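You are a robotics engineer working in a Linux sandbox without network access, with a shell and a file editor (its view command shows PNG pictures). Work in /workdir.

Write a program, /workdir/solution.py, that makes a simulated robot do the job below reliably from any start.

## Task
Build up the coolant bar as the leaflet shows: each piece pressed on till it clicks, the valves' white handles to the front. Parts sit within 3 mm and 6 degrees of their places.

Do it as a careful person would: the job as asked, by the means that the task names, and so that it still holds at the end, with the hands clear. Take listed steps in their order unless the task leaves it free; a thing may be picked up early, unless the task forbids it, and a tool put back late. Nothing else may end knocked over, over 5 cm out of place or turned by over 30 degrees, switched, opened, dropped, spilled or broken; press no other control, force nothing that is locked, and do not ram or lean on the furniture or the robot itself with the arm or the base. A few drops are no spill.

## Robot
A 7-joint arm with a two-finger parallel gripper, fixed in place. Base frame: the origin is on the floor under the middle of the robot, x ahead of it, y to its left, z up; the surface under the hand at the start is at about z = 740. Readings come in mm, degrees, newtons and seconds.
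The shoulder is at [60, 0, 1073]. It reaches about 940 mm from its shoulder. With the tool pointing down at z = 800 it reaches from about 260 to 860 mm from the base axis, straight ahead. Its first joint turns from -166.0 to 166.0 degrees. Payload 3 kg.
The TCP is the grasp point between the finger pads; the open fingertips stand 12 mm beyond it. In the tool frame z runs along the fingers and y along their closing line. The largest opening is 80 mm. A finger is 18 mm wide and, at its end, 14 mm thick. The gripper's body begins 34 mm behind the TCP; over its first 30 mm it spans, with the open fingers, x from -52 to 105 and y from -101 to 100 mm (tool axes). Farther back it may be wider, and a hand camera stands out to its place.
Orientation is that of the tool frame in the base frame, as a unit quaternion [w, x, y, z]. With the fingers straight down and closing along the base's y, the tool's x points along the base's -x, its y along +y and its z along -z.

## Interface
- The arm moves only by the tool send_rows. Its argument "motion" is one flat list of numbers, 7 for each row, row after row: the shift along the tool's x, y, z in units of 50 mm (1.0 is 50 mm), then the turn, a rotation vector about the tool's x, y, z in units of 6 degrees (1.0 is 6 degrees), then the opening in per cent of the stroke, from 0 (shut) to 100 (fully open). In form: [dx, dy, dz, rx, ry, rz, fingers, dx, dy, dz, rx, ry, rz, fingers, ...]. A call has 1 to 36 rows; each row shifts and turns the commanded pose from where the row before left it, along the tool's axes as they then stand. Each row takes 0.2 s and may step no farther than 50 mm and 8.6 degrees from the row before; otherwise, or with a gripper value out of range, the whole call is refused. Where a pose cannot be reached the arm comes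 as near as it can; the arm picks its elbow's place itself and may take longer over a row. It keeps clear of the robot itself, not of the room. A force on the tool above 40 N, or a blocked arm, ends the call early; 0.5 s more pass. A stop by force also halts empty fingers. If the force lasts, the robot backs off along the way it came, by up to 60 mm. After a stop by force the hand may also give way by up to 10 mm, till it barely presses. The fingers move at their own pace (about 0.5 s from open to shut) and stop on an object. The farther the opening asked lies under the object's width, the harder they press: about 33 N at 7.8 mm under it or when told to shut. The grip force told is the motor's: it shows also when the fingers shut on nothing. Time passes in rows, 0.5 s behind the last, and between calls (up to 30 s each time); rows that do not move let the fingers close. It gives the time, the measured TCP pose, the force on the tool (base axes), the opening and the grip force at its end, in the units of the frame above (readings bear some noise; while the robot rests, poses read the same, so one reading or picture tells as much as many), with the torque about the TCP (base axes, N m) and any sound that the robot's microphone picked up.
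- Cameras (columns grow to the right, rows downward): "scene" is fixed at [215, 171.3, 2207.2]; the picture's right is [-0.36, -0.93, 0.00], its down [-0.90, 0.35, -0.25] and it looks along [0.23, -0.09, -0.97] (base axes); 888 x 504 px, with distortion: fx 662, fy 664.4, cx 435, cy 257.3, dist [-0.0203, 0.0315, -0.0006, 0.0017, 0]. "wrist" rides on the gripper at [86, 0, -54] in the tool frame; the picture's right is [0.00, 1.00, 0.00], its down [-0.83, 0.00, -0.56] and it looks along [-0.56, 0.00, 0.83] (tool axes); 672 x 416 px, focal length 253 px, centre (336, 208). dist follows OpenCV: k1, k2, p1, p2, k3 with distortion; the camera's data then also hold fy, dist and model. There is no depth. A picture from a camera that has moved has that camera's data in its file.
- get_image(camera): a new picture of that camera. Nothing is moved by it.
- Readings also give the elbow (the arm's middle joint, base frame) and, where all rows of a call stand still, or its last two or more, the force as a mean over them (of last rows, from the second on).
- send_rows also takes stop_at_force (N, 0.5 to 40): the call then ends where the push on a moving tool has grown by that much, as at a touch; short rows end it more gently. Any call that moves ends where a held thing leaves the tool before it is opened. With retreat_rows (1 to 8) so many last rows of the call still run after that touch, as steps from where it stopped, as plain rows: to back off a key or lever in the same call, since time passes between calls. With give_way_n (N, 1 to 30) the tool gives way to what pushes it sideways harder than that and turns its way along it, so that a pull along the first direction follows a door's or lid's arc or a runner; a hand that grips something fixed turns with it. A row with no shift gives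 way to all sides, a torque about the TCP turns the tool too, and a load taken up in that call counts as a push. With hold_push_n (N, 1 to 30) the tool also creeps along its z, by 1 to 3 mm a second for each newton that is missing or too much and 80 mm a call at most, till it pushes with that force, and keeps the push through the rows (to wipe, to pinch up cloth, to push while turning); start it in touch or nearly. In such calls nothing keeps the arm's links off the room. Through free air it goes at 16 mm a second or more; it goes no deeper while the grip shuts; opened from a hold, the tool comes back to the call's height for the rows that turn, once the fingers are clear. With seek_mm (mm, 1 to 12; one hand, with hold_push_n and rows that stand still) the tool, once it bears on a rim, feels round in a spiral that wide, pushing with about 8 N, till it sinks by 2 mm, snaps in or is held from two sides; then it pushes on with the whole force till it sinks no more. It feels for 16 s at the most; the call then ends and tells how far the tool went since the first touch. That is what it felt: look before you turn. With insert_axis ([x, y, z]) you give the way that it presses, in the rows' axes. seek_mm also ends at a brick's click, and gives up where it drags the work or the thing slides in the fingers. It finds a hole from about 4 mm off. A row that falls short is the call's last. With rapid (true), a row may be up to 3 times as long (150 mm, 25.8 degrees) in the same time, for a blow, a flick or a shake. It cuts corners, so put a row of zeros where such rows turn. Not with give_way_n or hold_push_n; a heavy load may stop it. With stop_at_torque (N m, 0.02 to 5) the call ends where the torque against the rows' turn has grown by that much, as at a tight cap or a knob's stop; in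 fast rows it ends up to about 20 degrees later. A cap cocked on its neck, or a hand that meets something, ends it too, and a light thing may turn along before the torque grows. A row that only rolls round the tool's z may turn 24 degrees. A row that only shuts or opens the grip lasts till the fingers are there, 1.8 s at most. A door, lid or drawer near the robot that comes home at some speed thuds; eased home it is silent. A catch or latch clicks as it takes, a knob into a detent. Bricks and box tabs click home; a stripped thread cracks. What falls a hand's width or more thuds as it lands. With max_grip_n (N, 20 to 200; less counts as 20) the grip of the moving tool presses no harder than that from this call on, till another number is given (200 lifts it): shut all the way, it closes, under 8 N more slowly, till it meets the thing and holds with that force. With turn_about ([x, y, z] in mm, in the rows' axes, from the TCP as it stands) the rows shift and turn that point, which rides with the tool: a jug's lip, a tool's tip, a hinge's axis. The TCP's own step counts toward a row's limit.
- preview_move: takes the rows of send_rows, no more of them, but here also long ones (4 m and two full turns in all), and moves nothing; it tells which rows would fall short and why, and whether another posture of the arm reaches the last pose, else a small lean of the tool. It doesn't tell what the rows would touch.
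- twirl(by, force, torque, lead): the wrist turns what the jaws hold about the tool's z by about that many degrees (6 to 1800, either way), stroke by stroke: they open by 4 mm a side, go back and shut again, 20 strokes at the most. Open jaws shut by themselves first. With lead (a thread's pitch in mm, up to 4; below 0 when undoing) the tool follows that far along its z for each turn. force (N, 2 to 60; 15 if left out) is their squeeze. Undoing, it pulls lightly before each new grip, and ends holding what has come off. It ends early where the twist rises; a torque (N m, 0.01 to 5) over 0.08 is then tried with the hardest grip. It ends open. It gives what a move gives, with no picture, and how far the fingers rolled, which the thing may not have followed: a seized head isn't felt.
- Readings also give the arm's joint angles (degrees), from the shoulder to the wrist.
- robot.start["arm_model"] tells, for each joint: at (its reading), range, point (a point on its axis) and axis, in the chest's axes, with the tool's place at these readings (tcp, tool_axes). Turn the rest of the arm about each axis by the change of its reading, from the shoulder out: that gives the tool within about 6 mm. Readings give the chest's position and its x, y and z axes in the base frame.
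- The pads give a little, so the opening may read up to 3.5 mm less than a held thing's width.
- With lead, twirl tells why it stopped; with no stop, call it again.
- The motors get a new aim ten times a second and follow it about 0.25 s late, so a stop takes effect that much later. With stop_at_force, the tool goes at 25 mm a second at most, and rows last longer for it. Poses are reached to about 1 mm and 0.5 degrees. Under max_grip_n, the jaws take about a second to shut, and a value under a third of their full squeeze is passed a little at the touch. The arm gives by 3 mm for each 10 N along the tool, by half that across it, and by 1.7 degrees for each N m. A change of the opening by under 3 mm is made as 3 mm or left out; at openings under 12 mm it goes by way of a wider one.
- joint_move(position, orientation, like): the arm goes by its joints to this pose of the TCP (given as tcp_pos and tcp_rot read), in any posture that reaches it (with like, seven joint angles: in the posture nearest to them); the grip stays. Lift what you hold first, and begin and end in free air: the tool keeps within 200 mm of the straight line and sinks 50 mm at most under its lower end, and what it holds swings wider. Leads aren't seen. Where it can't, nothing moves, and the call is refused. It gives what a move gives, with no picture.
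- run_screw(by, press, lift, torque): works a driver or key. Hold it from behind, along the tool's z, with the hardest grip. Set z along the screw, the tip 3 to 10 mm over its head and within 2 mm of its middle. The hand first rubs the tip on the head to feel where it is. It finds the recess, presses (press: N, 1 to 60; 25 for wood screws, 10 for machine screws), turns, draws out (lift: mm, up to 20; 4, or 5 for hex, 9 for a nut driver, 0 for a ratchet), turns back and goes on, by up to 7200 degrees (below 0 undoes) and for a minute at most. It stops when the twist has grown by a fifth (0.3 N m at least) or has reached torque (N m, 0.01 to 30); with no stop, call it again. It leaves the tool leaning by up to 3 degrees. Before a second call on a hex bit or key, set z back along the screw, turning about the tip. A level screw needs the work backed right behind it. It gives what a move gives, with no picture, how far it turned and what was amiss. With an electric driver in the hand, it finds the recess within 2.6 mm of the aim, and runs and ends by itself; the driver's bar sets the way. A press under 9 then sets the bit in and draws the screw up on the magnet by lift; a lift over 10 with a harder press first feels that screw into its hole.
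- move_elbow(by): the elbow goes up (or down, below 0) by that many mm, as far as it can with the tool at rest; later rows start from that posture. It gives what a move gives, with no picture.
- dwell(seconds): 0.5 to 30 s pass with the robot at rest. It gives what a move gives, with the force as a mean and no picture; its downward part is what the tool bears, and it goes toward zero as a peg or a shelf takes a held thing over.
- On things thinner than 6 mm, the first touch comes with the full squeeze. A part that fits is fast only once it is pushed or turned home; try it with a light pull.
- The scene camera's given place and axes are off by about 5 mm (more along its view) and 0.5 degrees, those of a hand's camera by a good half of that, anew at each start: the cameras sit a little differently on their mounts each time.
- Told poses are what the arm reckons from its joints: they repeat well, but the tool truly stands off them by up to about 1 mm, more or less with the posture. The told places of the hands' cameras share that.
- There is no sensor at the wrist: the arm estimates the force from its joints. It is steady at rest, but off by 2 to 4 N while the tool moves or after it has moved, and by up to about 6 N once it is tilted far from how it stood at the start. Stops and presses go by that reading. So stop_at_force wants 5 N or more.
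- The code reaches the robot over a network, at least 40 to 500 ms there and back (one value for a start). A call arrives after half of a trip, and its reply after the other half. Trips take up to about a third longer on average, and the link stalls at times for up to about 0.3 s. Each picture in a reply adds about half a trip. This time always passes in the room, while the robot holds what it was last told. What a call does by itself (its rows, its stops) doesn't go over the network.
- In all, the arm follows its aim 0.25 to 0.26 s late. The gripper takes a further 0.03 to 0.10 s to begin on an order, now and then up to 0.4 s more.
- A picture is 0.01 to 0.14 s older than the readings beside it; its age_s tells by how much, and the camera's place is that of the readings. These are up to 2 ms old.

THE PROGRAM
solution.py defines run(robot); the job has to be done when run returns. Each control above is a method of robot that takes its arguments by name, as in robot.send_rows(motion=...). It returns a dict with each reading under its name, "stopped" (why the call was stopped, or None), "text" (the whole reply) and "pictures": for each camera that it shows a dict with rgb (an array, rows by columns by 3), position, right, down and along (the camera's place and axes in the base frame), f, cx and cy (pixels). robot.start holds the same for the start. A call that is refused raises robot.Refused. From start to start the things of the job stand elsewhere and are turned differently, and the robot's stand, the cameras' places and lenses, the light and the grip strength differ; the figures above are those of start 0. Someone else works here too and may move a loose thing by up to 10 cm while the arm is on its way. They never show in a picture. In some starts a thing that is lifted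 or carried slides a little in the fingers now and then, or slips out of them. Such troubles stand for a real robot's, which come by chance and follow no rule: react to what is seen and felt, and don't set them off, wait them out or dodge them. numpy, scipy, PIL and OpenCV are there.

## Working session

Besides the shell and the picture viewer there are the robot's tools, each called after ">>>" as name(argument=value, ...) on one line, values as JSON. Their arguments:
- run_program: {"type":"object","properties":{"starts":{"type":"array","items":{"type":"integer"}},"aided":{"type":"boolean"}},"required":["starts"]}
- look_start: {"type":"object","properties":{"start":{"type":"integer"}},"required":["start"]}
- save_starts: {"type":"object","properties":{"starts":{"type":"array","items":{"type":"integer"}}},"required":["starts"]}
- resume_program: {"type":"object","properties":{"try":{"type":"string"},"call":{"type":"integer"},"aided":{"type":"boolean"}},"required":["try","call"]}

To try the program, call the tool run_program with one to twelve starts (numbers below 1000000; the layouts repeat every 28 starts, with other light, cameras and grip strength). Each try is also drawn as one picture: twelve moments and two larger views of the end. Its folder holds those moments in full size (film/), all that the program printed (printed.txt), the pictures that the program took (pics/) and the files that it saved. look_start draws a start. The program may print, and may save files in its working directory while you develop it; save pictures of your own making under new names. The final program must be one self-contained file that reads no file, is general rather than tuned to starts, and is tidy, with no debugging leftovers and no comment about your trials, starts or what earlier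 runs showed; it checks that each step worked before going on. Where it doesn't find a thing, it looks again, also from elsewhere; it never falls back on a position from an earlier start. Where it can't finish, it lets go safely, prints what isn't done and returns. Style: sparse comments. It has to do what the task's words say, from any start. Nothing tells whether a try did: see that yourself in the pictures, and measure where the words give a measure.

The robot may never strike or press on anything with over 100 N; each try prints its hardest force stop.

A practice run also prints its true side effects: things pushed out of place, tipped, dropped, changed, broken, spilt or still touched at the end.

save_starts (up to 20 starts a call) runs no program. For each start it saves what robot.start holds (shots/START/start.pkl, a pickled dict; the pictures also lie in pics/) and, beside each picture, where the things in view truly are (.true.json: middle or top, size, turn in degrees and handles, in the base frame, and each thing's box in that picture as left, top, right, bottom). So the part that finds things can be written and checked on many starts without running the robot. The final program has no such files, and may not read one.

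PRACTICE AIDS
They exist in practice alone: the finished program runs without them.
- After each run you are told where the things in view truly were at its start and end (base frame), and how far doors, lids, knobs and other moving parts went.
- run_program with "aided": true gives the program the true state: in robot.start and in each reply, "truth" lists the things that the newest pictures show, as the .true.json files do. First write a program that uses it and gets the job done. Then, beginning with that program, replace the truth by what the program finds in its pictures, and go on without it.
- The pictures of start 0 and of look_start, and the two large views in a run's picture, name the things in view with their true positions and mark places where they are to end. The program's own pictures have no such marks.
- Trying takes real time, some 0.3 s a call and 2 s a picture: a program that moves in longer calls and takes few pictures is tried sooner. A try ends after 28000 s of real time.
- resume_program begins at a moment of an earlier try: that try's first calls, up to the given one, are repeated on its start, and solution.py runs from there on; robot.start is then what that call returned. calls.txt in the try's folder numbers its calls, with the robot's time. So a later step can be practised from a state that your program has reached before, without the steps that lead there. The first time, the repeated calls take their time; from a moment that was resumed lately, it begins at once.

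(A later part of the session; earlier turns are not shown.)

```bash
cd /workdir && cat src/c_vision.py src/d_scene.py
```

```text
# ---------------------------------------------------------------- pictures

def chroma(rgb):
    logs = np.log(cv2.GaussianBlur(rgb.astype(np.float32), (0, 0), 0.8) + 3)
    return logs[..., 0] - logs[..., 1], logs[..., 1] - logs[..., 2], logs.mean(-1)


def paint(canvas, outlines, value=1):
    for uv in outlines:
        corners16 = np.round(np.clip(uv, -2000, 3000) * 16).astype(np.int32)
        cv2.fillConvexPoly(canvas, cv2.convexHull(corners16), value, shift=4)
    return canvas


def grown(mask, radius):
    disc = cv2.getStructuringElement(cv2.MORPH_ELLIPSE, (2 * radius + 1,) * 2)
    return cv2.dilate(mask.astype(np.uint8), disc) > 0


def sample(image, uv, smooth=True):
    uv = np.clip(uv, -9, 9999).astype(np.float32)
    return cv2.remap(image, uv, None, cv2.INTER_LINEAR if smooth else cv2.INTER_NEAREST)


class Lens:
    """What is learned about the hand camera: its colour cast and how it sits on its mount."""

    def __init__(self, rgb):
        a, b, light = chroma(rgb)
        wood = (a > 0.05) & (b > 0.1)
        self.light = np.median(light[wood])
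        grey = (light > self.light) & (a < 0.02) & (np.abs(b) < 0.09)
        self.cast = (np.median(a[grey]), np.median(b[grey])) if grey.sum() > 500 else (-0.13, -0.02)
        self.error = np.zeros(6)

    def classify(self, rgb):
        a, b, light = chroma(rgb)
        a, b = a - self.cast[0], b - self.cast[1]
        wood = (a > 0.16) & (b > 0.12) & (a < 0.55) & (b < 0.45)
        light -= np.median(light[wood]) if wood.mean() > 0.1 else self.light
        grey = (a > -0.3) & (np.abs(b - a) < 0.3) & (a + b < np.interp(light, (-1.2, -0.8, -0.2), (0.75, 0.35, 0.26)))
        black = grey & (light < -0.27)
        glints = ~grown(~grown(black, 3), 3) & grey & (light < 0.15)
        tests = {RED: (a > 0.5) & (a - b > 0.42), GREEN: (a < -0.14) & (b > 0.14) & (b - a > 0.42),
                 YELLOW: (b > 0.4) & (b - a > 0.32), BLUE: (b < -0.28) & (a < -0.12) & (a + b < -0.58),
                 BLACK: black | glints, WHITE: grey, WOOD: (a > 0.08) & (b > 0.05) & (a + b < 0.9)}
        return np.select(list(tests.values()), list(tests), OTHER).astype(np.uint8)


class View:
    """A picture of the hand camera."""

    def __init__(self, picture, width, lens):
        self.lens, self.width, self.shift = lens, width, np.zeros(3)
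        axes = np.array([picture[key] for key in ("right", "down", "along")]).T
        self.told = pose(Rotation.from_matrix(axes).as_matrix(), picture["position"])
        self.f, self.centre = picture["f"], np.array([picture["cx"], picture["cy"]]) - 0.5
        self.rgb = cv2.GaussianBlur(picture["rgb"].astype(np.float32), (0, 0), 0.6)
        self.colours = lens.classify(picture["rgb"])
        self.update()
        self.mask_hand()

    @property
    def tool(self):
        return shifted(self.told @ inverse(CAMERA), self.shift)

    def mask_hand(self):
        hand = self.paint([apply(self.tool, V) for V in fingers(self.width)])
        self.labels = np.where(grown(hand, 4 if self.lens.error.any() else 12), UNSEEN, self.colours).astype(np.uint8)
        self.labels[-14:] = UNSEEN

    def update(self):
        self.T = shifted(self.told @ twist(self.lens.error), self.shift)
        self.eye = self.T[:3, 3]
        self.matrix = np.diag([self.f, self.f, 1]) @ inverse(self.T)[:3]

    def project(self, points):
        P = self.matrix[:, :3] @ points.reshape(-1, 3).T + self.matrix[:, 3:]
        uv = P[:2] / np.maximum(P[2], 1.0) + self.centre[:, None]
        return cv2.transpose(uv).reshape(points.shape[:-1] + (2,))

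    def shows(self, point, margin=0):
        uv = self.project(point)
        return ((uv > -margin) & (uv < np.array(self.colours.shape[::-1]) + margin)).all(-1)

    def at(self, points):
        """Colour classes where these points fall."""
        return sample(self.labels, self.project(points), False)

    def paint(self, pieces):
        ahead = [X for X in pieces if ((X - self.eye) @ self.T[:3, 2]).max() > 20]
        return paint(np.zeros(self.colours.shape, np.uint8), [self.project(X) for X in ahead]) > 0

    def silhouette(self, body, colour=None):
        return self.paint([apply(body.T, V) for c, V in body.shape.pieces if colour in (None, c)])

    def clutter(self, point, span, colours, others):
        """Where, round a point, other things stand before it or have one of these colours."""
        pieces, ray = [], unit(point - self.eye)
        for other in others:
            shape = other.shape
            offsets = apply(other.T, shape.centres) - self.eye
            along = offsets @ ray
            aside = np.linalg.norm(offsets - along[:, None] * ray, axis=1) - np.linalg.norm(shape.halves, axis=1)
            close = aside < (span + 15) * along / np.linalg.norm(point - self.eye)
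            if close.any():
                seen, eye = apply(inverse(other.T), np.array([point, self.eye]))
                nearest = np.clip(seen, shape.centres - shape.halves, shape.centres + shape.halves)
                hides = (((eye - nearest) * (seen - nearest)).sum(1) <= 0) | np.isin(shape.colours, colours)
                pieces += [apply(other.T, shape.pieces[i][1]) for i in np.flatnonzero(close & hides)]
        return self.paint(pieces)


def outline(view, body):
    """Points along a body's outline: place, pixel, outward normal and colour."""
    shape = body.shape
    X = apply(body.T, shape.points)
    uv, depth = view.project(X).astype(np.float32), (X - view.eye) @ view.T[:3, 2]
    drawn = [(c, s) for c, s in zip(shape.colours, shape.slices) if c != OTHER and depth[s].min() > 15]
    if not drawn:
        return X[:0], uv[:0], uv[:0], shape.colours[:0]
    hulls = [cv2.convexHull(uv[s], returnPoints=False)[:, 0] + s.start for _, s in drawn]
    sizes = np.array([len(hull) for hull in hulls])
    firsts = np.cumsum(sizes) - sizes
    tails = np.concatenate(hulls)
    heads = np.roll(tails, -1)
    heads[firsts + sizes - 1] = tails[firsts]
    steps = uv[heads] - uv[tails]
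    normals = unit(steps[:, ::-1] * (1, -1))
    lengths = np.hypot(*steps.T)
    run = np.cumsum(lengths)
    along = np.arange(0.5, run[-1], max(2.0, run[-1] / 500))
    side = np.searchsorted(run, along)
    t = ((run[side] - along) / lengths[side])[:, None]
    places, pixels = (A[tails[side]] * t + A[heads[side]] * (1 - t) for A in (X, uv))
    piece = np.searchsorted(firsts, side, "right") - 1
    colours, depths = np.array([c for c, _ in drawn]), np.array([depth[s].mean() for _, s in drawn])
    beyond = normals @ (pixels + normals[side]).T - (uv[tails] * normals).sum(1)[:, None]
    covers = (colours[:, None] == colours[piece]) | (depths[:, None] < depths[piece])
    keep = ~(covers & ~np.logical_or.reduceat(beyond > 0, firsts)).any(0)
    return places[keep], pixels[keep], normals[side][keep], colours[piece][keep]


def edges(view, body, reach, hidden):
    """Outline points, how their pixels move with them, and how far outside them the picture's edge lies."""
    X, uv, normals, colours = outline(view, body)
    if not len(X):
        return X, X, np.zeros(0)
    offsets = np.arange(-reach - 4, reach + 4.1, 0.5)
    rays = uv[:, None] + offsets[:, None] * normals[:, None]
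    labels = np.where(sample(hidden.view(np.uint8), rays, False), UNSEEN, sample(view.labels, rays, False))
    seen = (labels[:, np.abs(offsets) <= 2] != UNSEEN).all(1)
    X, rays, normals, labels, colours = X[seen], rays[seen], normals[seen], labels[seen], colours[seen]
    if not len(X):
        return X, X, np.zeros(0)
    inside = labels == colours[:, None]
    window = np.r_[np.full(6, 1 / 6), np.zeros(9)]
    outside = np.where(inside, 0.4 * (labels == WHITE), labels != UNSEEN)
    likely = np.minimum(ndimage.correlate1d(inside * 1.0, window, axis=1),
                        ndimage.correlate1d(outside, window[::-1], axis=1))
    rgb = np.sqrt(sample(view.rgb, rays) + 4)
    slope = np.linalg.norm(np.gradient(rgb, axis=1), axis=-1)
    crest = slope >= ndimage.maximum_filter1d(slope, 3, axis=1)
    score = crest * (likely > 0.3) * np.sqrt(slope * likely) * (1 - 0.4 * (offsets / (reach + 0.5)) ** 2)
    best = 8 + score[:, 8:-8].argmax(1)
    index = np.arange(len(X))
    near = slope[index[:, None], best[:, None] + np.arange(-3, 4)]
    near = np.maximum(near - 0.6 * near[:, 3:4], 0) + 1e-9
    miss = np.where(score[index, best] > 0.25, offsets[best] + 0.5 * near @ np.arange(-3, 4) / near.sum(1), np.nan)
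    P = (X - view.eye) @ view.T[:3, :3]
    gain = np.column_stack([normals, -(normals * P[:, :2]).sum(1) / P[:, 2]]) * view.f / P[:, 2:]
    return X, gain @ view.T[:3, :3].T, miss


def adjust(views, joints, others=(), reaches=(6, 4, 3, 2, 2), wobble=0.0, calibrate=False):
    """Fits outlines to the pictures, and returns for each body the share of its outline that lies on an edge.

    A joint is a list of bodies, a frame, and how far they may shift and turn together in that frame.
    With wobble the views may shift, and with calibrate the camera's seat is fitted too.
    """
    lens, first = views[0].lens, 6 + 3 * len(views)
    spread = np.concatenate([np.array([3, 3, 4, 0.4, 0.4, 0.4]) * calibrate, np.full(first - 6, wobble)]
                            + [s for _, _, s in joints]) + 1e-5
    x = np.zeros(len(spread))
    if calibrate:
        x[:6] = lens.error
    if wobble:
        x[6:first] = np.concatenate([view.shift for view in views])
    begun = {body: body.T for bodies, _, _ in joints for body in bodies}
    movers = {body: [k for k, joint in enumerate(joints) if body in joint[0]] for body in begun}
    pairs = [(i, body, view.clutter(body.middle, body.shape.span, [body.shape.colour], set(others) - {body}))
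             for body in begun for i, view in enumerate(views) if view.shows(body.middle, 150)]
    for reach in reaches:
        H, g = np.diag(spread ** -2), -x / spread ** 2
        counts = {body: np.zeros(2) for body in begun}
        for i, body, hidden in pairs:
            X, gain, miss = edges(views[i], body, reach, hidden)
            counts[body] += (np.abs(miss) < 1.2).sum(), len(miss)
            X, gain, miss = (a[np.isfinite(miss)] for a in (X, gain, miss))
            J = np.hstack([-levers(X, gain, views[i].T), -gain] + [levers(X, gain, joints[k][1]) for k in movers[body]])
            weight = 1 / (1 + (miss / (0.35 * reach)) ** 2)
            used = np.concatenate([np.r_[:6, 6 + 3 * i:9 + 3 * i]] + [first + 6 * k + np.r_[:6] for k in movers[body]])
            H[np.ix_(used, used)] += J.T @ (J * weight[:, None])
            g[used] += J.T @ (miss * weight)
        x += np.linalg.solve(H, g)
        if calibrate:
            lens.error = x[:6].copy()
        for i, view in enumerate(views):
            if wobble:
                view.shift = x[6 + 3 * i:9 + 3 * i].copy()
            view.update()
        moves = [frame @ twist(move) @ inverse(frame) for (_, frame, _), move in zip(joints, x[first:].reshape(-1, 6))]
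        for body, T in begun.items():
            for k in reversed(movers[body]):
                T = moves[k] @ T
            body.T = T
    return [on / max(seen, 25) for on, seen in counts.values()]


def levers(X, gain, frame):
    return np.hstack([gain @ frame[:3, :3], np.radians(np.cross(X - frame[:3, 3], gain) @ frame[:3, :3])])


def free(body, mm=8, degrees=20):
    return [body], pose(p=body.middle), np.repeat([mm, degrees], 3)


def flat(body, lift=0.3):
    return [body], pose(p=body.T[:3, 3]), np.array([8, 8, lift, 0, 0, 8])


# ---------------------------------------------------------------- finding things

CELL = 4.0
SUPPORTS = (BENCH, BENCH + 12)
RESTING = {"cap": (0, 90, 180), "valve": (0, 93), "pipe": (0, 90), "jet": (0, 105), "fan": (0, 104, 180),
           "rose": (0, 82, 180)}


def kind(name):
    return name.split()[-1]


def bench_heading(picture):
    """Roughly where the bench lies, from the fixed camera's picture."""
    radius, bearing = np.meshgrid(np.arange(250, 1100, 10.0), np.arange(-150, 150, 1.0))
    spots = level(bearing) * radius[..., None]
    P = (spots + BENCH * EZ - picture["position"]) @ np.array([picture[k] for k in ("right", "down", "along")]).T
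    a, b, _ = chroma(sample(picture["rgb"], P[..., :2] / P[..., 2:] * picture["f"] + (picture["cx"], picture["cy"])))
    wood = ndimage.binary_opening((a > 0.09) & (b > 0.11), iterations=2)
    if wood.sum() < 300:
        return heading(np.asarray(picture["along"]))
    moments = cv2.moments(cv2.convexHull(spots[wood][:, :2].astype(np.float32)))
    return heading(np.array([moments["m10"], moments["m01"]]))


def laid(shape, R, spot, support):
    """Pose of a shape with its middle over a spot and its lowest point on a support."""
    return pose(R, np.r_[spot[:2] - (R @ shape.middle)[:2], support - (shape.points @ R[2]).min()])


def resting(name, propped=False):
    """Orientations in which a part comes to rest, on its own or propped against something."""
    found = []
    for tilt in RESTING[kind(name)] + (25, 50, 72, 125, 150, 180) * propped:
        upright = tilt % 180 == 0
        spins = (17, 163) if kind(name) == "valve" and not upright else (0, 90) if name == "fan" and propped else (0,)
        yaws = np.arange(0, 360, 15) if not upright else (0, 60, 120) if name == "fan" else (0,)
        lie = turn(EX if name == "fan" else EY, tilt)
        found += [turn(EZ, yaw) @ lie @ turn(EZ, spin) for spin in spins for yaw in yaws]
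    return np.array(found)


def probes(shape):
    """Points that fill a shape, and points just outside its sides and ends."""
    steps = np.arange(-26, 27, 2.5)
    grid = corners(steps, steps, np.arange(-6, shape.length + 7, 2.5))
    d = shape.distances(grid)[:, [colour == shape.colour for colour, _ in shape.pieces]].min(1)
    pick = np.random.default_rng(0).permutation
    return pick(grid[d < -1.5])[:90], pick(grid[(d > 4) & (d < 7)])[:70]


PROBES = {name: probes(shape) for name, shape in PARTS.items()}


def heap(mask, height, face=None):
    """An obstacle over some cells: their distance map, its top, and a plane that it stays behind."""
    return ndimage.distance_transform_edt(~mask) * CELL - CELL, BENCH + height, face


def leaflet_face(spots):
    """The plane of the leaning leaflet, if these cells end toward the robot in an edge as long as its foot."""
    rim = cv2.approxPolyDP(cv2.convexHull(spots[:, :2].astype(np.float32)), 10, True)[:, 0]
    for a, b in zip(rim, np.roll(rim, 1, 0)):
        normal = level(heading(b - a) + 90)
        normal *= -np.sign(normal[:2] @ a)
        edge = (spots @ normal).max()
        if 370 < np.linalg.norm(b - a) < 460 and normal[:2] @ unit(a + b) < -0.8 and edge < normal[:2] @ a + 20:
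            return np.r_[normal + 0.42 * EZ, -edge - 6 - 0.42 * BENCH] / np.hypot(1, 0.42)
    return None


class Scene:
    """What stands on the bench."""

    def __init__(self, bearing):
        self.centre_on(bearing)
        self.things = {}
        self.mounted = set()
        self.bench = np.ones(self.grid.shape[:2], bool)
        self.heaps = [heap(self.bench, 275)]
< truncated lines 314-342 >
...      votes = {c: ndimage.gaussian_filter((labels == c).sum(0) / seen, 2.0) for c in PORTS}
        spots = self.grid[votes[RED] > 0.08]
        yaws = np.arange(0, 360, 1.0)
        places = {c: spots[:, None] + level(yaws) * (x - PORTS[RED]) for c, x in PORTS.items()}
        scores = np.prod([votes[c][self.cell(places[c])] + 0.01 for c in PORTS], 0)
        if scores.size == 0 or scores.max() < 1e-4:
            return False
        i, k = np.unravel_index(scores.argmax(), scores.shape)
        bar = Body(BAR, pose(turn(EZ, yaws[k]), spots[i] - level(yaws[k]) * PORTS[RED] + BENCH * EZ))
        if adjust(views, [flat(bar, 0.5)], reaches=(8, 6, 4, 3, 2, 2), calibrate=True)[0] < 0.35:
            return False
        self.things["bar"] = bar
        return True

    def find_boards(self, views):
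        top = self.plane(views, BENCH + 12)
        bare = (top == WOOD).any(0)
        white = (top == WHITE).sum(0) / np.maximum((top != UNSEEN).sum(0), 1)
        inner = np.where(bare, -1.0, white) * ~self.footprint([self.things["bar"]], 4)
        outer = (self.plane(views, BENCH) == WOOD).any(0) * 1.0
        inner, outer = (image[::2, ::2].astype(np.float32) for image in (inner, outer))
        window = corners(*[np.arange(-18, 19) * 2 * CELL] * 2, (0,))
        for name, shape in BOARDS.items():
            self.things.pop(name, None)
            scores = []
            for yaw in range(0, 180, 4):
                d = (np.abs(window @ turn(EZ, yaw))[:, :2] - shape.halves[0, :2]).max(1).reshape(37, 37)
                fill, rim = d < -3, (d > 3) & (d < 16)
                score = cv2.filter2D(inner, -1, fill / fill.sum()) + cv2.filter2D(outer, -1, rim / rim.sum())
                scores.append((score.max(), yaw, score.argmax()))
            score, yaw, index = max(scores)
            if score < 1.2:
                continue
            spot = self.grid[::2, ::2].reshape(-1, 3)[index] + BENCH * EZ
            tries = [Body(shape, pose(turn(EZ, yaw + quarter), spot)) for quarter in (0, 90)]
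            shares = [adjust(views, [flat(body)], self.others(), (8, 6, 4, 2, 2)) for body in tries]
            self.things[name] = tries[int(np.argmax(shares))]
            inner[self.footprint([self.things[name]], 0)[::2, ::2]] = -1

    def find_heaps(self, views):
        """Marks the bench top, and on it whatever is neither part nor board: tall things and low ones."""
        labels = self.plane(views, BENCH)
        bare = (labels == WOOD).any(0)
        regions, _ = ndimage.label(ndimage.binary_opening(bare, iterations=2))
        largest = regions == np.bincount(regions[regions > 0]).argmax()
        bare &= grown(largest, 4)
        self.bench = ~grown(paint(np.zeros(bare.shape, np.uint8), [np.argwhere(largest)[:, ::-1]]) == 0, 4)
        covered = ~bare & (labels != UNSEEN).any(0) & ~self.footprint(self.others(), 8)
        pale = ndimage.binary_closing((labels == WHITE).any(0), iterations=4)
        far = np.linalg.norm(self.grid, axis=-1) > 480
        tall = ndimage.binary_opening(covered & pale & far, np.ones((13, 13)))
        tall = ndimage.binary_fill_holes(ndimage.binary_dilation(tall, iterations=8, mask=covered))
        low = ndimage.binary_opening(covered & self.bench & ~tall, np.ones((2, 2)))
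        regions, count = ndimage.label(tall & self.bench)
        self.bench &= ~tall & (np.linalg.norm(self.grid, axis=-1) < 1080)
        self.heaps = []
        for region in (regions == i + 1 for i in range(count)):
            face = leaflet_face(self.grid[region])
            if face is not None:
                self.heaps.append(heap(region, 275, face))
                tall &= ~grown(region, 6)
        self.heaps += [heap(mask, height) for mask, height in ((tall, 275), (low, 22)) if mask.any()]

    def evidence(self, view, colour, point, others):
        """For each pixel: +1 if it shows the colour, -1 if it rules the colour out, else 0."""
        labels = view.labels
        weights = (labels == colour).astype(np.float32) - ((labels == WOOD) | (labels == WHITE))
        return weights * ~grown(view.clutter(point, 120, (BLACK, RED, GREEN, YELLOW, BLUE), others), 1)

    def clusters(self, views, colour, others):
        """Groups of bench cells over which the views agree on a colour."""
        hits = np.zeros(self.bench.shape, bool)
        for height in (752, 764, 778):
            labels = self.plane(views, height)
            yes, no = (labels == colour).sum(0), np.isin(labels, (WOOD, WHITE)).sum(0)
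            hits |= (yes >= min(2, len(views))) & ((labels == WOOD).sum(0) <= yes // 3) & (no <= yes)
        fixed = [body for body in others if body.shape is BAR or body.shape.colour == colour]
        hits &= self.bench & ~self.footprint(fixed, 0)
        regions, count = ndimage.label(grown(hits, 2))
        groups = [self.grid[hits & (regions == i + 1)] for i in range(count)]
        return sorted((spots for spots in groups if 6 <= len(spots) < 1500), key=len, reverse=True)[:12]

    def guesses(self, names, views, spots, weights, propped):
        """For each part, the resting poses that best fill what is seen over a group of cells."""
        low = np.r_[spots.min(0)[:2] - 20, BENCH]
        high = np.r_[spots.max(0)[:2] + 20, BENCH + 20 + max(PARTS[name].length for name in names)]
        axes = [np.arange(a, b, 2.5) for a, b in zip(low, high)]
        voxels = np.stack(np.meshgrid(*axes, indexing="ij"), -1)
        votes = np.array([sample(w, view.project(voxels).reshape(len(voxels), -1, 2), False)
                          for view, w in zip(views, weights)]).reshape((-1,) + voxels.shape[:3])
        field = np.pad((votes.sum(0) - (votes < 0).sum(0)) / np.maximum((votes != 0).sum(0), 2), 1, constant_values=-2)
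        field = np.maximum(field, -1)

        def read(points):
            index = np.clip(np.round((points - low) / 2.5).astype(int) + 1, 0, np.array(field.shape) - 1)
            return field[index[..., 0], index[..., 1], index[..., 2]]

        for name in names:
            shape, (fill, rim) = PARTS[name], PROBES[name]
            poses, scores = [], []
            for R, support in itertools.product(resting(name, propped), SUPPORTS):
                T = laid(shape, R, np.zeros(2), support)
                good = spots[read(spots + apply(T, shape.middle)) > -0.3]
                if len(good):
                    score = (read(good[:, None] + apply(T, fill)).mean(1)
                             - 0.5 * np.maximum(read(good[:, None] + apply(T, rim)), 0).mean(1))
                    poses.append(shifted(T, good[score.argmax()]))
                    scores.append(score.max())
            kept = []
            for i in np.argsort(scores)[::-1]:
                if scores[i] < max(-0.05, max(scores) - 0.4):
                    break
                body, upright = Body(shape, poses[i]), abs(poses[i][2, 2]) > 0.9
                if (upright or len(kept) < 5) and all(
                        angle(body.T[:3, 2], k.T[:3, 2]) > 25 or np.linalg.norm(body.middle - k.middle) > 15
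                        for k in kept):
                    kept.append(body)
                    yield scores[i] + 0.1 * upright, name, Body(shape, poses[i])

    def pixels(self, body, views, weights, colour):
        """The evidence under a body's silhouette, and the pixels that it claims."""
        gain, claimed = np.zeros(2), []
        for i, (view, w) in enumerate(zip(views, weights)):
            index = np.flatnonzero(view.silhouette(body, colour))
            values = w.ravel()[index]
            gain += (values > 0).sum(), (values < 0).sum()
            claimed.append(index[values > 0] + i * w.size)
        return gain, np.concatenate(claimed)

    def refine(self, name, body, views, others):
        adjust(views, [free(body)], others, (5, 4, 3))
        if kind(name) in ("valve", "fan"):
            spin(body, views)
        return adjust(views, [free(body, 4, 12)], others, (4, 3, 2, 2))[0]

    def find_parts(self, names, views, near=None, propped=False):
        """Looks for parts of one colour, anywhere or near a point. Those that aren't seen are struck off."""
        colour, others = PARTS[names[0]].colour, self.others(*names)
        options = {name: [(0.0, None, np.zeros(0, int))] for name in names}
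        guesses = []
        for spots in self.clusters(views, colour, others):
            if near is None or np.linalg.norm((spots - near)[:, :2], axis=1).min() < 30:
                weights = [self.evidence(view, colour, spots.mean(0) + (BENCH + 15) * EZ, others) for view in views]
                guesses += [guess + (weights,) for guess in self.guesses(names, views, spots, weights, propped)]
        for name in names:
            ranked = sorted((guess for guess in guesses if guess[1] == name), key=lambda guess: -guess[0])[:7]
            if near is not None and name in self.things:
                weights = [self.evidence(view, colour, near, others) for view in views]
                ranked.insert(0, (1.0, name, Body(PARTS[name], self.things[name].T), weights))
            for score, _, body, weights in ranked:
                if len(options[name]) > 3 and score < ranked[1][0] - 0.3:
                    break
                share = self.refine(name, body, views, others)
                (yes, no), claimed = self.pixels(body, views, weights, colour)
                sunk = BENCH - apply(body.T, body.shape.points)[:, 2].min()
                if yes > 1.2 * no and share > 0.45 and -30 < sunk < 5:
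                    favour = 1.3 if name == "cap" and body.T[2, 2] > 0.85 else 1
                    options[name].append(((yes - no) * share * favour, body, claimed))
        options = list(options.values())
        total = np.zeros([len(found) for found in options])
        for i, found in enumerate(options):
            total += np.expand_dims([o[0] for o in found], [a for a in range(len(names)) if a != i])
            for k in range(i):
                shared = [[len(np.intersect1d(a[2], b[2], True)) for b in found] for a in options[k]]
                total -= 1.5 * np.expand_dims(shared, [a for a in range(len(names)) if a not in (i, k)])
        for name, found, choice in zip(names, options, np.unravel_index(total.argmax(), total.shape)):
            self.things.pop(name, None)
            if found[choice][1] is not None:
                self.things[name] = found[choice][1]

    def ground(self, name, views):
        """Sets a part that was found near the bench or a board right on it, and fits it again."""
        body = self.things[name]
        X = apply(body.T, body.shape.points)
        lowest = X[X[:, 2].argmin()]
        on_board = any(self.things[n].distance(lowest[None])[0] < 3 for n in BOARDS if n in self.things)
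        rise = SUPPORTS[int(on_board and lowest[2] > BENCH + 6)] - lowest[2]
        if abs(rise) < 3.5:
            ray = body.middle - views[-1].eye
            shift = rise * EZ + rise * (ray - ray[2] * EZ) / min(ray[2], -0.5 * np.linalg.norm(ray))
            body.T = shifted(body.T, shift)
            joint = [body], pose(p=lowest + shift), np.array([2, 2, 0.05, 3, 3, 3])
            adjust(views, [joint], self.others(name), (3, 2, 2))

    def disturbed(self, view, point):
        """Whether a loose thing near a point is no longer where it was."""
        for name, body in self.things.items():
            if name == "bar" or name in self.mounted or np.linalg.norm(body.middle - point) > 130 + body.shape.span:
                continue
            if name in BOARDS:
                top = corners(*[np.linspace(6 - half, half - 6, 12) for half in body.shape.halves[0, :2]], (12,))
                labels = view.at(apply(body.T, top)[None])
                gone, there = (labels == WOOD).sum(), (labels == WHITE).sum() / 6
            else:
                weights = self.evidence(view, body.shape.colour, body.middle, self.others(name))
                votes = sample(weights, view.project(apply(body.T, PROBES[name][0])[None]), False)
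                gone, there = (votes < 0).sum() / 2, (votes > 0).sum()
            if gone > max(there, 12):
                return True
        return False

    def find_all(self, views):
        """Everything but the bar and what is mounted on it. Returns the parts that weren't found."""
        loose = [name for name in PARTS if name not in self.mounted]
        for name in loose:
            self.things.pop(name, None)
        self.find_boards(views)
        self.find_heaps(views)
        for colour in (RED, GREEN, YELLOW, BLUE, BLACK):
            names = [name for name in loose if PARTS[name].colour == colour]
            if names:
                self.find_parts(names, views)
        for name in loose:
            body = self.things.get(name)
            if body is None:
                self.find_parts([name], views, propped=True)
            elif min(o.distance(apply(body.T, body.shape.points)).min() for o in self.others(name, *BOARDS)) < 15:
                self.find_parts([name], views, body.middle)
        self.find_heaps(views)
        return [name for name in loose if name not in self.things]


def seek(name, poses, views):
    """The one of these poses at which a part best fills its colour in the pictures."""
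    colour, (fill, rim), scores = PARTS[name].colour, PROBES[name], np.zeros(len(poses))
    for view in views:
        inner, outer = view.at(apply(poses, fill)), view.at(apply(poses, rim))
        scores += ((inner == colour) * 1.0 - np.isin(inner, (WOOD, WHITE))).mean(1) - 0.3 * (outer == colour).mean(1)
    return poses[scores.argmax()]


def spin(body, views):
    """Turns a valve or the fan about its axis to where the pictures show its handle or blade."""
    shape = body.shape
    turns = body.T @ pose(turn(EZ, np.arange(0, 360, 6.0)))
    scores = np.zeros(len(turns))
    for view in views:
        if shape.colour == BLUE:
            labels = view.at(apply(turns, corners((-15, -11, 11, 15), (0,), (36, 40, 43))))
            scores += ((labels == BLUE) * 1.0 - np.isin(labels, (WOOD, WHITE))).sum(1)
            continue
        inner = apply(turns, corners((-1.5, 1.5), (-26, -23, -20), (20, 24, 28, 32, 35)))
        rim = apply(turns, np.r_[corners((-3, 3), (-28.4,), (19, 25, 31, 37)), corners((-3, 3), (-25, -19), (16.5, 38.8))])
        core = view.silhouette(body, shape.colour)
        labels, over = view.at(inner), sample(core.view(np.uint8), view.project(inner), False) > 0
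        facing = (turns[:, :3, 1] @ unit(body.middle - view.eye) > 0)[:, None]
        scores += np.where(over, facing * ((labels == WHITE) * 1.0 - (labels == shape.colour)), -1.0 * (labels == WOOD)).sum(1)
        slope = np.hypot(*np.gradient(np.log(view.rgb.mean(-1) + 10)))
        contrast = (np.minimum(slope / 0.05, 1) - 0.5) * ~grown(core, 2) * (view.labels != UNSEEN)
        scores += 2 * sample(contrast.astype(np.float32), view.project(rim)).sum(1)
    body.T = turns[ndimage.gaussian_filter1d(scores, 2, mode="wrap").argmax()]
```

```bash
cd /workdir && sed -n 72,112p src/d_scene.py; cat src/e_plan.py
```

```text
class Scene:
    """What stands on the bench."""

    def __init__(self, bearing):
        self.centre_on(bearing)
        self.things = {}
        self.mounted = set()
        self.bench = np.ones(self.grid.shape[:2], bool)
        self.heaps = [heap(self.bench, 275)]

    def centre_on(self, bearing):
        steps = np.arange(-860, 860, CELL)
        self.grid = np.stack(np.meshgrid(steps, steps, [0.0], indexing="ij"), -1)[:, :, 0] + 650 * level(bearing)

    def others(self, *names):
        return [body for name, body in self.things.items() if name not in names]

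    def space(self, name):
        """For each cell, how far it is to the bench's edge or to anything but this part."""
        return ndimage.distance_transform_edt(self.bench & ~self.footprint(self.others(name), 0)) * CELL

    def cell(self, points):
        index = np.round((points[..., :2] - self.grid[0, 0, :2]) / CELL).astype(int)
        return tuple(np.moveaxis(np.clip(index, 0, len(self.grid) - 1), -1, 0))

    def plane(self, views, height):
        return np.array([view.at(self.grid + height * EZ) for view in views])

    def footprint(self, bodies, margin):
        canvas = np.zeros(self.bench.shape, np.uint8)
        for body in bodies:
            paint(canvas, [(apply(body.T, V) - self.grid[0, 0])[:, 1::-1] / CELL for _, V in body.shape.pieces])
        return grown(canvas, int(margin / CELL))

    def find_bar(self, views):
        labels = self.plane(views, BENCH + 45)
        seen = np.maximum((labels != UNSEEN).sum(0), 2)
        votes = {c: ndimage.gaussian_filter((labels == c).sum(0) / seen, 2.0) for c in PORTS}
        spots = self.grid[votes[RED] > 0.08]


# ---------------------------------------------------------------- planning

def lattice(x, y, z, step):
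    """Points over the faces of a box."""
    P = corners(*[np.linspace(a, b, int(np.ceil((b - a) / step)) + 1) for a, b in (x, y, z)])
    return P[((P == P.min(0)) | (P == P.max(0))).any(1)]


def spheres(radius, *points):
    P = np.concatenate(points)
    return np.column_stack([P, np.full(len(P), radius)])


def carried(T, balls):
    centres = apply(T, balls[..., :3])
    return np.concatenate([centres, np.broadcast_to(balls[..., 3:], centres.shape[:-1] + (1,))], -1)


FINGER = spheres(0, lattice((-9, 9), (0, 14), (-6, 12.5), 4.7), lattice((-9.5, 9.5), (6, 21), (-13, -13), 7.5),
                 lattice((-10.5, 10.5), (10, 26), (-20, -20), 8), lattice((-10.5, 10.5), (1, 27), (-34, -26), 9))
PALM = np.concatenate([
    spheres(4, lattice((-14.5, 14.5), (-28, 28), (-37, -37), 7.5), lattice((-51, -28), (-15, 15), (-90, -47), 12),
            apply(CAMERA, lattice((-11, 11), (-11, 11), (-22, -2), 11))),
    spheres(9, corners((-10, 0, 10), np.r_[-87:-30:11, 32:88:11], (-41,)), np.linspace((25, 0, -98), (92, 0, -70), 7)),
    spheres(24, corners((0,), np.linspace(-82, 82, 13), (-62,))),
    spheres(40, corners((0,), np.linspace(-74, 74, 7), (-92, -130))),
    spheres(56, corners((0,), (0,), (-150, -190, -230, -270)))])
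HAND = np.concatenate([FINGER, FINGER * (1, -1, 1, 1), PALM])
SPREAD = np.outer(np.repeat([0.5, -0.5, 0], [len(FINGER), len(FINGER), len(PALM)]), (0, 1, 0, 0))
ARM = {2: spheres(65, [(82, 0, 0), (0, 0, -80)]), 3: spheres(65, [(-80, 95, 0)]),
       4: np.r_[spheres(62, [(0, 50, 0), (0, 0, -220)]), spheres(48, [(0, 55, -175), (0, 80, -125), (0, 80, -70)])],
       5: spheres(62, [(0, 0, 0), (80, 30, 0), (80, -10, 0)])}
DOWN = np.diag([-1.0, 1.0, -1.0])
FAR, NEAR, LIFT = 115.0, 55.0, 60.0


def hand(opening):
    return HAND + np.multiply.outer(opening, SPREAD)


def hull(shape):
    """Spheres that cover a part."""
    return np.column_stack([shape.centres, np.linalg.norm(shape.halves, axis=1)])


def backed(T, mm):
    return shifted(T, -np.asarray(mm, float)[..., None] * T[..., :3, 2])


def camera_at(position, bearing, pitch):
    """Tool pose whose camera looks along a bearing, and downward by pitch."""
    R = turn(EZ, bearing) @ turn(EY, pitch - 55.8) @ DOWN
    return pose(R, position - R @ CAMERA[:3, 3])


def vantage(point, bearing, pitch, distance):
    return camera_at(point - distance * turn(EZ, bearing) @ turn(EY, pitch) @ EX, bearing, pitch)


def keyed(name):
    return kind(name) in ("valve", "fan")


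def seats(name):
    """Where a part can be gripped: the height on its axis, the width there, the spins that fit, and a cost."""
    length = PARTS[name].length
    ball = (length - 6.6, 18.6, None, 0.8)
    more = {"cap": [(10.5, 25.3, None, 0.5), (20.5, 20.2, None, 2)], "jet": [(10.5, 25.3, None, 0.5)],
            "rose": [(33.5, 33.4, None, 0)], "fan": [(34, 7.6, (0, 180), 0)],
            "valve": [(28, 22.4, np.r_[60:121:15, 240:301:15], 0), ball],
            "pipe": [(6.5 + rise, 25.3, None, rise / 150) for rise in np.arange(PITCH, length - 25, PITCH)] + [ball]}
    return [(6.5, 25.3, None, 0)] + more[kind(name)]


def strain(Q, T):
    """How awkward postures are: near a stop, twisted or nearly singular."""
    rest = np.array([heading(T[:3, 3]), 0, 0, 110, 0, 70, -45])
    stops = ((2 * Q - JOINT_LOW - JOINT_HIGH) / (JOINT_HIGH - JOINT_LOW)) ** 10
    comfort = ((Q - rest) / 100) ** 2 * (0.4, 0.1, 0.4, 0.1, 0.2, 0.1, 0.05)
    weakest = np.linalg.svd(jacobian(link_frames(Q)), compute_uv=False)[:, -1]
    return (2 * stops + comfort).sum(1) + (0.12 / weakest) ** 2


def slant(rows, width):
    """Cost of tool poses, given by their third rows, for leaning; infinite where the hand would meet the bench."""
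    tilt, cant = np.degrees(np.arccos(np.clip(-rows[:, 2], -1, 1))), np.degrees(np.arcsin(np.clip(rows[:, 1], -1, 1)))
    costs = 0.7 * (tilt / 45) ** 2 + (tilt / 90) ** 6 + (cant / 20) ** 2
    costs[(tilt > 100) | (np.abs(cant) > 38)] = np.inf
    able, balls = np.flatnonzero(np.isfinite(costs)), hand(width)
    lowest = (rows[able, :3] @ balls[:, :3].T - balls[:, 3]).min(1) + rows[able, 3]
    costs[able[lowest < BENCH + 0.8]] = np.inf
    return costs


def tightness(room):
    return np.where(room > 0.8, 2.5 * np.exp(-room / 2.5), np.inf)


def pushed(points, spots, ways, steps):
    """Roughly how a thing slides as fingertips go from these spots along these ways: its motion after each step."""
    centre, index = points.mean(0), np.arange(len(spots))
    inertia = points[:, :2].var(0).sum()
    M, track = pose(p=0 * spots), []
    for step in steps:
        X, pivot = apply(M, points), apply(M, centre)
        offsets = (X - (spots + step * ways)[:, None]) * (1, 1, 0)
        nearest = np.linalg.norm(offsets, axis=-1).argmin(1)
        force = unit(unit(offsets[index, nearest]) + 0.4 * ways)
        torque = np.cross(X[index, nearest] - pivot, force)[:, 2]
        gain = np.maximum(12 - np.linalg.norm(offsets[index, nearest], axis=-1), 0) / (1 + torque ** 2 / inertia)
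        turning = pose(turn(EZ, np.degrees(gain * torque / inertia)))
        M = pose(p=pivot + gain[:, None] * force) @ turning @ pose(p=-pivot) @ M
        track.append(M)
    return np.stack(track, 1)


@dataclass
class Stance:
    """A tool pose at a part, with the postures backed off from it and lifted from it."""
    T: np.ndarray
    back: np.ndarray
    up: np.ndarray
    cost: float


@dataclass
class Plan:
    """How to take a part (grip is the tool's pose in the part's frame) and where to bring it."""
    grip: np.ndarray
    width: float
    opening: float
    start: Stance
    end: Stance
    cost: float


class Planner:
    def __init__(self, scene, arm):
        self.scene, self.arm, self.random = scene, arm, np.random.default_rng(0)

    def room(self, balls, bodies, cap=12.0, floor=BENCH):
        """Least gap between sets of spheres and their surroundings, up to a cap."""
        P, r = balls[..., :3].reshape(-1, 3), balls[..., 3].ravel()
        column = np.hypot(P[:, 0] - SHOULDER[0], P[:, 1]) - 130 + 3 * np.maximum(P[:, 2] - SHOULDER[2] - 70, 0)
        gap = np.minimum(P[:, 2] - floor, column)
        for distance, top, face in self.scene.heaps:
            low = np.flatnonzero(P[:, 2] - r < top + cap)
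            away = np.maximum(distance[self.scene.cell(P[low])], P[low, 2] - top)
            gap[low] = np.minimum(gap[low], away if face is None else np.maximum(away, P[low] @ face[:3] + face[3]))
        centre = (P.min(0) + P.max(0)) / 2
        extent = np.linalg.norm(P.max(0) - centre) + r.max() + cap
        for body in bodies:
            if np.linalg.norm(body.middle - centre) < extent + body.shape.span:
                X = apply(body.T, body.shape.points)
                near = np.flatnonzero(P[:, 2] - r < X[:, 2].max() + cap)
                outside = np.maximum(X.min(0) - P[near], P[near] - X.max(0)).max(1)
                near = near[outside < r[near] + cap]
                gap[near] = np.minimum(gap[near], body.distance(P[near]))
        return np.minimum((gap - r).reshape(balls.shape[:-1]).min(-1), cap)

    def arm_room(self, Q, bodies):
        frames = link_frames(Q)
        return self.room(np.concatenate([carried(frames[i], balls) for i, balls in ARM.items()], -2), bodies, 60)

    def posture(self, T, paths, bodies):
        """The easiest posture at T from which the arm can follow these paths: its cost, itself and the paths' ends."""
        Q = postures(T)
        if len(Q):
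            room = self.arm_room(Q, bodies)
            costs = strain(Q, T) + 2 * np.exp(-room.clip(0) / 15) + 0.1 * (((Q - self.arm.q) / 100) ** 2).sum(1)
            costs[room < 10] = np.inf
            for i in np.argsort(costs)[:13:4]:
                if costs[i] < 14:
                    tracks = [follow(Q[i], path) for path in paths]
                    if all(t is not None and self.arm_room(t, bodies).min() > 10 for t in tracks):
                        return costs[i], Q[i], [track[-1] for track in tracks]
        return None

    def stance(self, T, width, opening, part, bodies, onward=None):
        """Checks that the hand can come to T, leave it upward or backward, and go on to another pose."""
        backs, ups = line(T, backed(T, FAR), 12), line(T, shifted(T, LIFT * EZ), 12)
        paths = [backs[1::2], ups] if onward is None else [backs[1::2], line(T, onward, 10, 8)]
        room = min(self.room(carried(backs, hand(opening)), bodies + [part]).min(),
                   self.room(carried(paths[1], hand(width)), bodies).min())
        found = room > 0.8 and self.posture(T, paths, bodies + [part])
        if not found:
            return None
        return Stance(T, *found[2], found[0] + 0.5 * tightness(room))

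    def holds(self, name, goals):
        """Ways to hold a part where it is, each as cost, tool pose, grip, width and opening."""
        body, bodies, found = self.scene.things[name], self.scene.others(name), []
        lies = np.unique(np.array([T[2] for _, T in goals]).round(2), axis=0)
        fees = [min(c for c, T in goals if np.abs(T[2] - lie).max() < 0.011) for lie in lies]
        for height, width, spins, cost in seats(name):
            if spins is None:
                spins = heading(body.T[2, :2]) + np.arange(0, 360, 15 if abs(body.T[2, 2]) > 0.7 else 7.5)
            spin, lean, depth = corners(spins, np.arange(-180, 180, 7.5), (3, 6, 8.5)).T
            grips = backed(pose(turn(EZ, spin) @ turn(EY, lean) @ DOWN, height * EZ), depth)
            tools = body.T @ grips
            grips = grips if keyed(name) else pose(turn(EZ, -spin)) @ grips
            costs = cost + 0.7 * ((depth - 3) / 5.5) ** 2 + np.interp(lean, (0, 40, 110, 130), (0, 1.5, 1.5, 0))
            costs += slant(tools[:, 2], width)
            keep = np.flatnonzero(np.isfinite(costs))
            costs[keep] += np.min([fee + slant(lie @ grips[keep], width) for fee, lie in zip(fees, lies)], 0)
            keep = np.flatnonzero(np.isfinite(costs))
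            _, first, same = np.unique(grips[keep].round(2).reshape(-1, 16), axis=0, return_index=True,
                                       return_inverse=True)
            own = np.array([body.shape.distances(balls[:, :3]).min(1) - balls[:, 3]
                            for balls in carried(grips[keep[first]], hand(width))]).reshape(len(first), len(HAND))
            pads, palm = own[:, :-len(PALM)].min(1), own[:, -len(PALM):].min(1)
            costs[keep] += np.where(pads > -0.9, tightness(palm), np.inf)[same.ravel()]
            keep = np.flatnonzero(np.isfinite(costs))
            for batch in (keep[i:i + 150] for i in range(0, len(keep), 150)):
                for gap, extra in ((5.5, 0), (2.8, 0.8)):
                    room = self.room(carried(tools[batch], hand(width + 2 * gap)), bodies, 9)
                    found += [(c, tools[i], grips[i], width, width + 2 * gap)
                              for c, i in zip(costs[batch] + extra + tightness(room), batch) if np.isfinite(c)]
        return found

    def landing(self, name, grip, width, opening, goals):
        """The best of these (cost, pose) goals for a part in the hand."""
        bodies = self.scene.others(name)
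        places = np.array([T for _, T in goals])
        costs = np.array([c for c, _ in goals]) + slant((places @ grip)[:, 2], width)
        able = np.flatnonzero(np.isfinite(costs))
        if len(able):
            costs[able] += tightness(self.room(carried(places[able] @ grip, hand(opening)), bodies)) - costs.min()
        best = None
        for i in np.argsort(costs):
            if costs[i] + 0.8 > (best.cost if best else 30):
                break
            stance = self.stance(places[i] @ grip, width, opening, Body(PARTS[name], places[i]), bodies)
            if stance:
                stance.cost += costs[i]
                best = stance if best is None or stance.cost < best.cost else best
        return best

    def parking(self, name, grip=None):
        """Goals on a free stretch of the bench, from which a part is easy to take. For one in hand, any will do."""
        scene, goals = self.scene, []
        aside = np.abs(wrap(heading(scene.grid) - heading(scene.things["bar"].middle)))
        merit = np.minimum(scene.space(name), 110) - 0.3 * (np.abs(np.linalg.norm(scene.grid, axis=-1) - 520) + aside)
        for _ in range(2):
            spot = scene.grid.reshape(-1, 3)[merit.argmax()]
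            merit[np.linalg.norm(scene.grid - spot, axis=-1) < 130] = -np.inf
            for R in resting(name):
                if R[2, 2] > 0.9 and PARTS[name].length < 110:
                    goals += [(0, laid(PARTS[name], turn(EZ, yaw), spot, BENCH)) for yaw in range(0, 360, 30)]
                elif abs(R[2, 2]) < 0.9:
                    cost = 2 + 3 * (angle(R[:, 2], -spot) / 90) ** 2
                    for flip in (0,) if kind(name) == "valve" else (0, 180):
                        goals.append((cost, laid(PARTS[name], R @ turn(EZ, flip), spot, BENCH)))
            for yaw in range(0, 360, 30) if grip is not None else ():
                T = laid(PARTS[name], turn(EZ, yaw) @ DOWN @ grip[:3, :3].T, spot, BENCH)
                goals.append((12, shifted(T, max(BENCH + 16 - (T @ grip)[2, 3], 0) * EZ)))
        return goals

    def plan(self, name, goals=None, nudge=None, like=None, shun=()):
        """A way to bring a part to one of the goals, or, with nudge, to move it by that much without lifting it."""
        part, bodies = self.scene.things[name], self.scene.others(name)
        holds = self.holds(name, goals or [(0, nudge @ part.T)])
        if not holds:
            return None
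        tools, costs = np.array([h[1] for h in holds]), np.array([h[0] for h in holds])

        def alike(T, mm, degrees):
            return ((np.linalg.norm(tools[:, :3, 3] - T[:3, 3], axis=1) < mm)
                    & (angle(tools[:, :3, 2], T[:3, 2]) < degrees) & (angle(tools[:, :3, 0], T[:3, 0]) < degrees))

        if like is not None:
            costs -= 2.0 * alike(like, 12, 12)
        for T in shun:
            costs += 3.0 * alike(T, 15, 25)
        best, landings, done, budget = None, {}, np.zeros(len(holds), bool), 600
        for i in np.argsort(costs):
            _, T, grip, width, opening = holds[i]
            key = (grip.round(2).tobytes(), opening)
            if budget < 0 or best and costs[i] + 1.5 > best.cost:
                break
            if done[i] or landings.get(key, True) is None:
                continue
            start = end = self.stance(T, width, opening, part, bodies, None if nudge is None else nudge @ T)
            budget -= 1
            if start and nudge is None:
                if key not in landings:
                    landings[key] = self.landing(name, grip, width, opening, goals)
                    budget -= 8
                end = landings[key]
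            if start and end:
                cost = costs[i] + start.cost + (end.cost if nudge is None else 0)
                if best is None or cost < best.cost:
                    best = Plan(grip, width, opening, start, end, cost)
                done |= alike(T, 12, 10)
                budget -= 50
        return best

    def pushes(self, name):
        """Pushes that bring a part into the open, the best first, each as the fingertip's first and last spot."""
        part, bodies = self.scene.things[name], self.scene.others(name)
        points, around = apply(part.T, PROBES[name][0]), np.arange(-100, 101, 4.0)
        spots = part.middle * (1, 1, 0) + corners(around, around, (0,))
        offsets = (points - spots[:, None]) * (1, 1, 0)
        toward = offsets[np.arange(len(spots)), np.linalg.norm(offsets, axis=-1).argmin(1)]
        close = np.abs(np.linalg.norm(toward, axis=1) - 22) < 8
        close &= self.room(spheres(9, spots + (BENCH + 24) * EZ)[:, None], bodies) > 1
        if not close.any():
            return []
        ways = level((heading(toward[close])[:, None] + (-45, -20, 0, 20, 45)).ravel())
        spots, steps = np.repeat(spots[close], 5, 0), np.arange(4, 133, 4.0)
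        moves = pushed(points, spots, ways, steps)
        free = self.room(carried(moves, spheres(0, points[:30])), bodies, 2, -np.inf) > 0.5
        i, k = np.nonzero(np.cumprod(free, 1) * (steps % 20 == 8) * (steps > 10))
        ends = moves[i, k] @ part.T
        _, first, same = np.unique(np.round(np.c_[ends[:, :2, 3] / 9, ends[:, :2, 2] * 4]), axis=0, return_index=True,
                                   return_inverse=True)
        across = heading(part.T[:3, 2]) + (np.arange(0, 360, 45) if abs(part.T[2, 2]) > 0.7 else np.array([0, 180]))
        ease = np.full(len(first), -8.0)
        for (height, width, spins, _), yaw in itertools.product(seats(name), across if len(i) else ()):
            if spins is None:
                tools = moves[i, k][first] @ pose(turn(EZ, yaw) @ DOWN, apply(part.T, height * EZ) + 4 * EZ)
                ease = np.maximum(ease, self.room(carried(tools, hand(width + 8)[::2]), bodies, 18, -np.inf))
        middles = apply(ends, part.shape.middle)
        merit = ease[same.ravel()] - 0.04 * steps[k] - 0.1 * np.maximum(np.linalg.norm(middles[:, :2], axis=1) - 780, 0)
        merit += 0.1 * np.minimum(self.scene.space(name)[self.scene.cell(middles)], 60)
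        merit -= 0.03 * angle(ways[i], (points.mean(0) - spots[i]) * (1, 1, 0))
        return [(spots[i[n]], spots[i[n]] + steps[k[n]] * ways[i[n]]) for n in np.argsort(-merit)]

    def shove(self, name):
        """A way to push a part into the open with the shut fingers."""
        part, bodies = self.scene.things[name], self.scene.others(name)
        tilt, yaw, height = corners((0, 18, 36, -12, -25), np.arange(0, 360, 30), (3, 7.5, 13.5)).T
        R = (turn(level(heading(part.middle) - 90), tilt)
             @ turn(EZ, heading(self.scene.things["bar"].T[:3, 0]) + yaw) @ DOWN)
        rise = BENCH + height - apply(pose(R), hand(0)[:, :3])[..., 2].min(1)
        tools = pose(R, rise[:, None] * EZ - 8 * R[:, :, 2] * (1, 1, 0))
        points, starts, budget = apply(part.T, PROBES[name][0]), {}, 150
        for first, last in self.pushes(name):
            if first.tobytes() not in starts:
                starts[first.tobytes()] = self.room(carried(shifted(tools, first), hand(0)), bodies + [part], 4)
            touched = points[np.argsort(np.linalg.norm((points - first)[:, :2], axis=1))[:6]]
            able = np.flatnonzero((starts[first.tobytes()] > 1.5) & (BENCH + height < touched[:, 2].mean() + 1))
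            for spot in np.linspace(last, first, int(np.linalg.norm(last - first) / 7), endpoint=False):
                if len(able):
                    able = able[self.room(carried(shifted(tools[able], spot), hand(0)), bodies, 4) > 1.5]
            for i in sorted(able, key=lambda i: height[i] + abs(tilt[i]) / 9 - starts[first.tobytes()][i])[:12]:
                T, onward = shifted(tools[i], first), shifted(tools[i], last)
                start = self.stance(T, 0, 0, part, bodies, onward)
                end = start and self.stance(onward, 0, 0, self.scene.things["bar"], bodies)
                if end and start.cost < 5:
                    return Plan(inverse(part.T) @ T, 0, 0, start, end, start.cost)
                budget -= 1
            if budget < 0:
                break
        return None

    def route(self, start, goal, balls, bodies):
        """Postures that lead from one posture to another, clear of everything."""
        def rooms(Q):
            tools = tool_pose(Q)
            return np.minimum(self.room(carried(tools, balls), bodies, 30), self.arm_room(Q, bodies)), tools[:, :3, 3]

        ends, places = rooms(np.array([start, goal]))

        def clear(a, b):
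            room, at = rooms(np.linspace(a, b, int(np.abs(b - a).max() / 2) + 2))
            needed = (ends - 2 + 0.12 * np.linalg.norm(at[:, None] - places, axis=-1)).min(1)
            return (room > np.minimum(needed, 26)).all()

        def raised(q, effort):
            T = tool_pose(q)
            rise = 55 * EZ - self.random.uniform(0, 45) * level(heading(T[:3, 3]) + self.random.normal(0, 50))
            track = follow(q, line(T, shifted(T, effort * rise), 40))
            if track is not None:
                return track[-1]
            change = effort * (np.array([0, -9, 0, 4, 0, 0, 0]) + self.random.normal(0, 2, 7))
            return np.clip(q + change, JOINT_LOW + 5, JOINT_HIGH - 5)

        if clear(start, goal):
            return [goal]
        firsts, lasts = [[start]], [[goal]]
        for effort in np.minimum(np.arange(1, 20, 0.5), 5):
            for mine, theirs in ((firsts, lasts), (lasts, firsts)):
                branch = mine[self.random.integers(len(mine)) if effort > 3 else 0]
                via = raised(branch[-1], effort * self.random.uniform(0.5, 1.2))
                if clear(branch[-1], via):
                    mine.append(branch + [via])
                    for other in theirs[:1] + theirs[1:][-2:]:
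                        if clear(via, other[-1]):
                            stops = mine[-1] + other[::-1]
                            return (stops if mine is firsts else stops[::-1])[1:]
        raise Trouble("no clear way for the arm")
```

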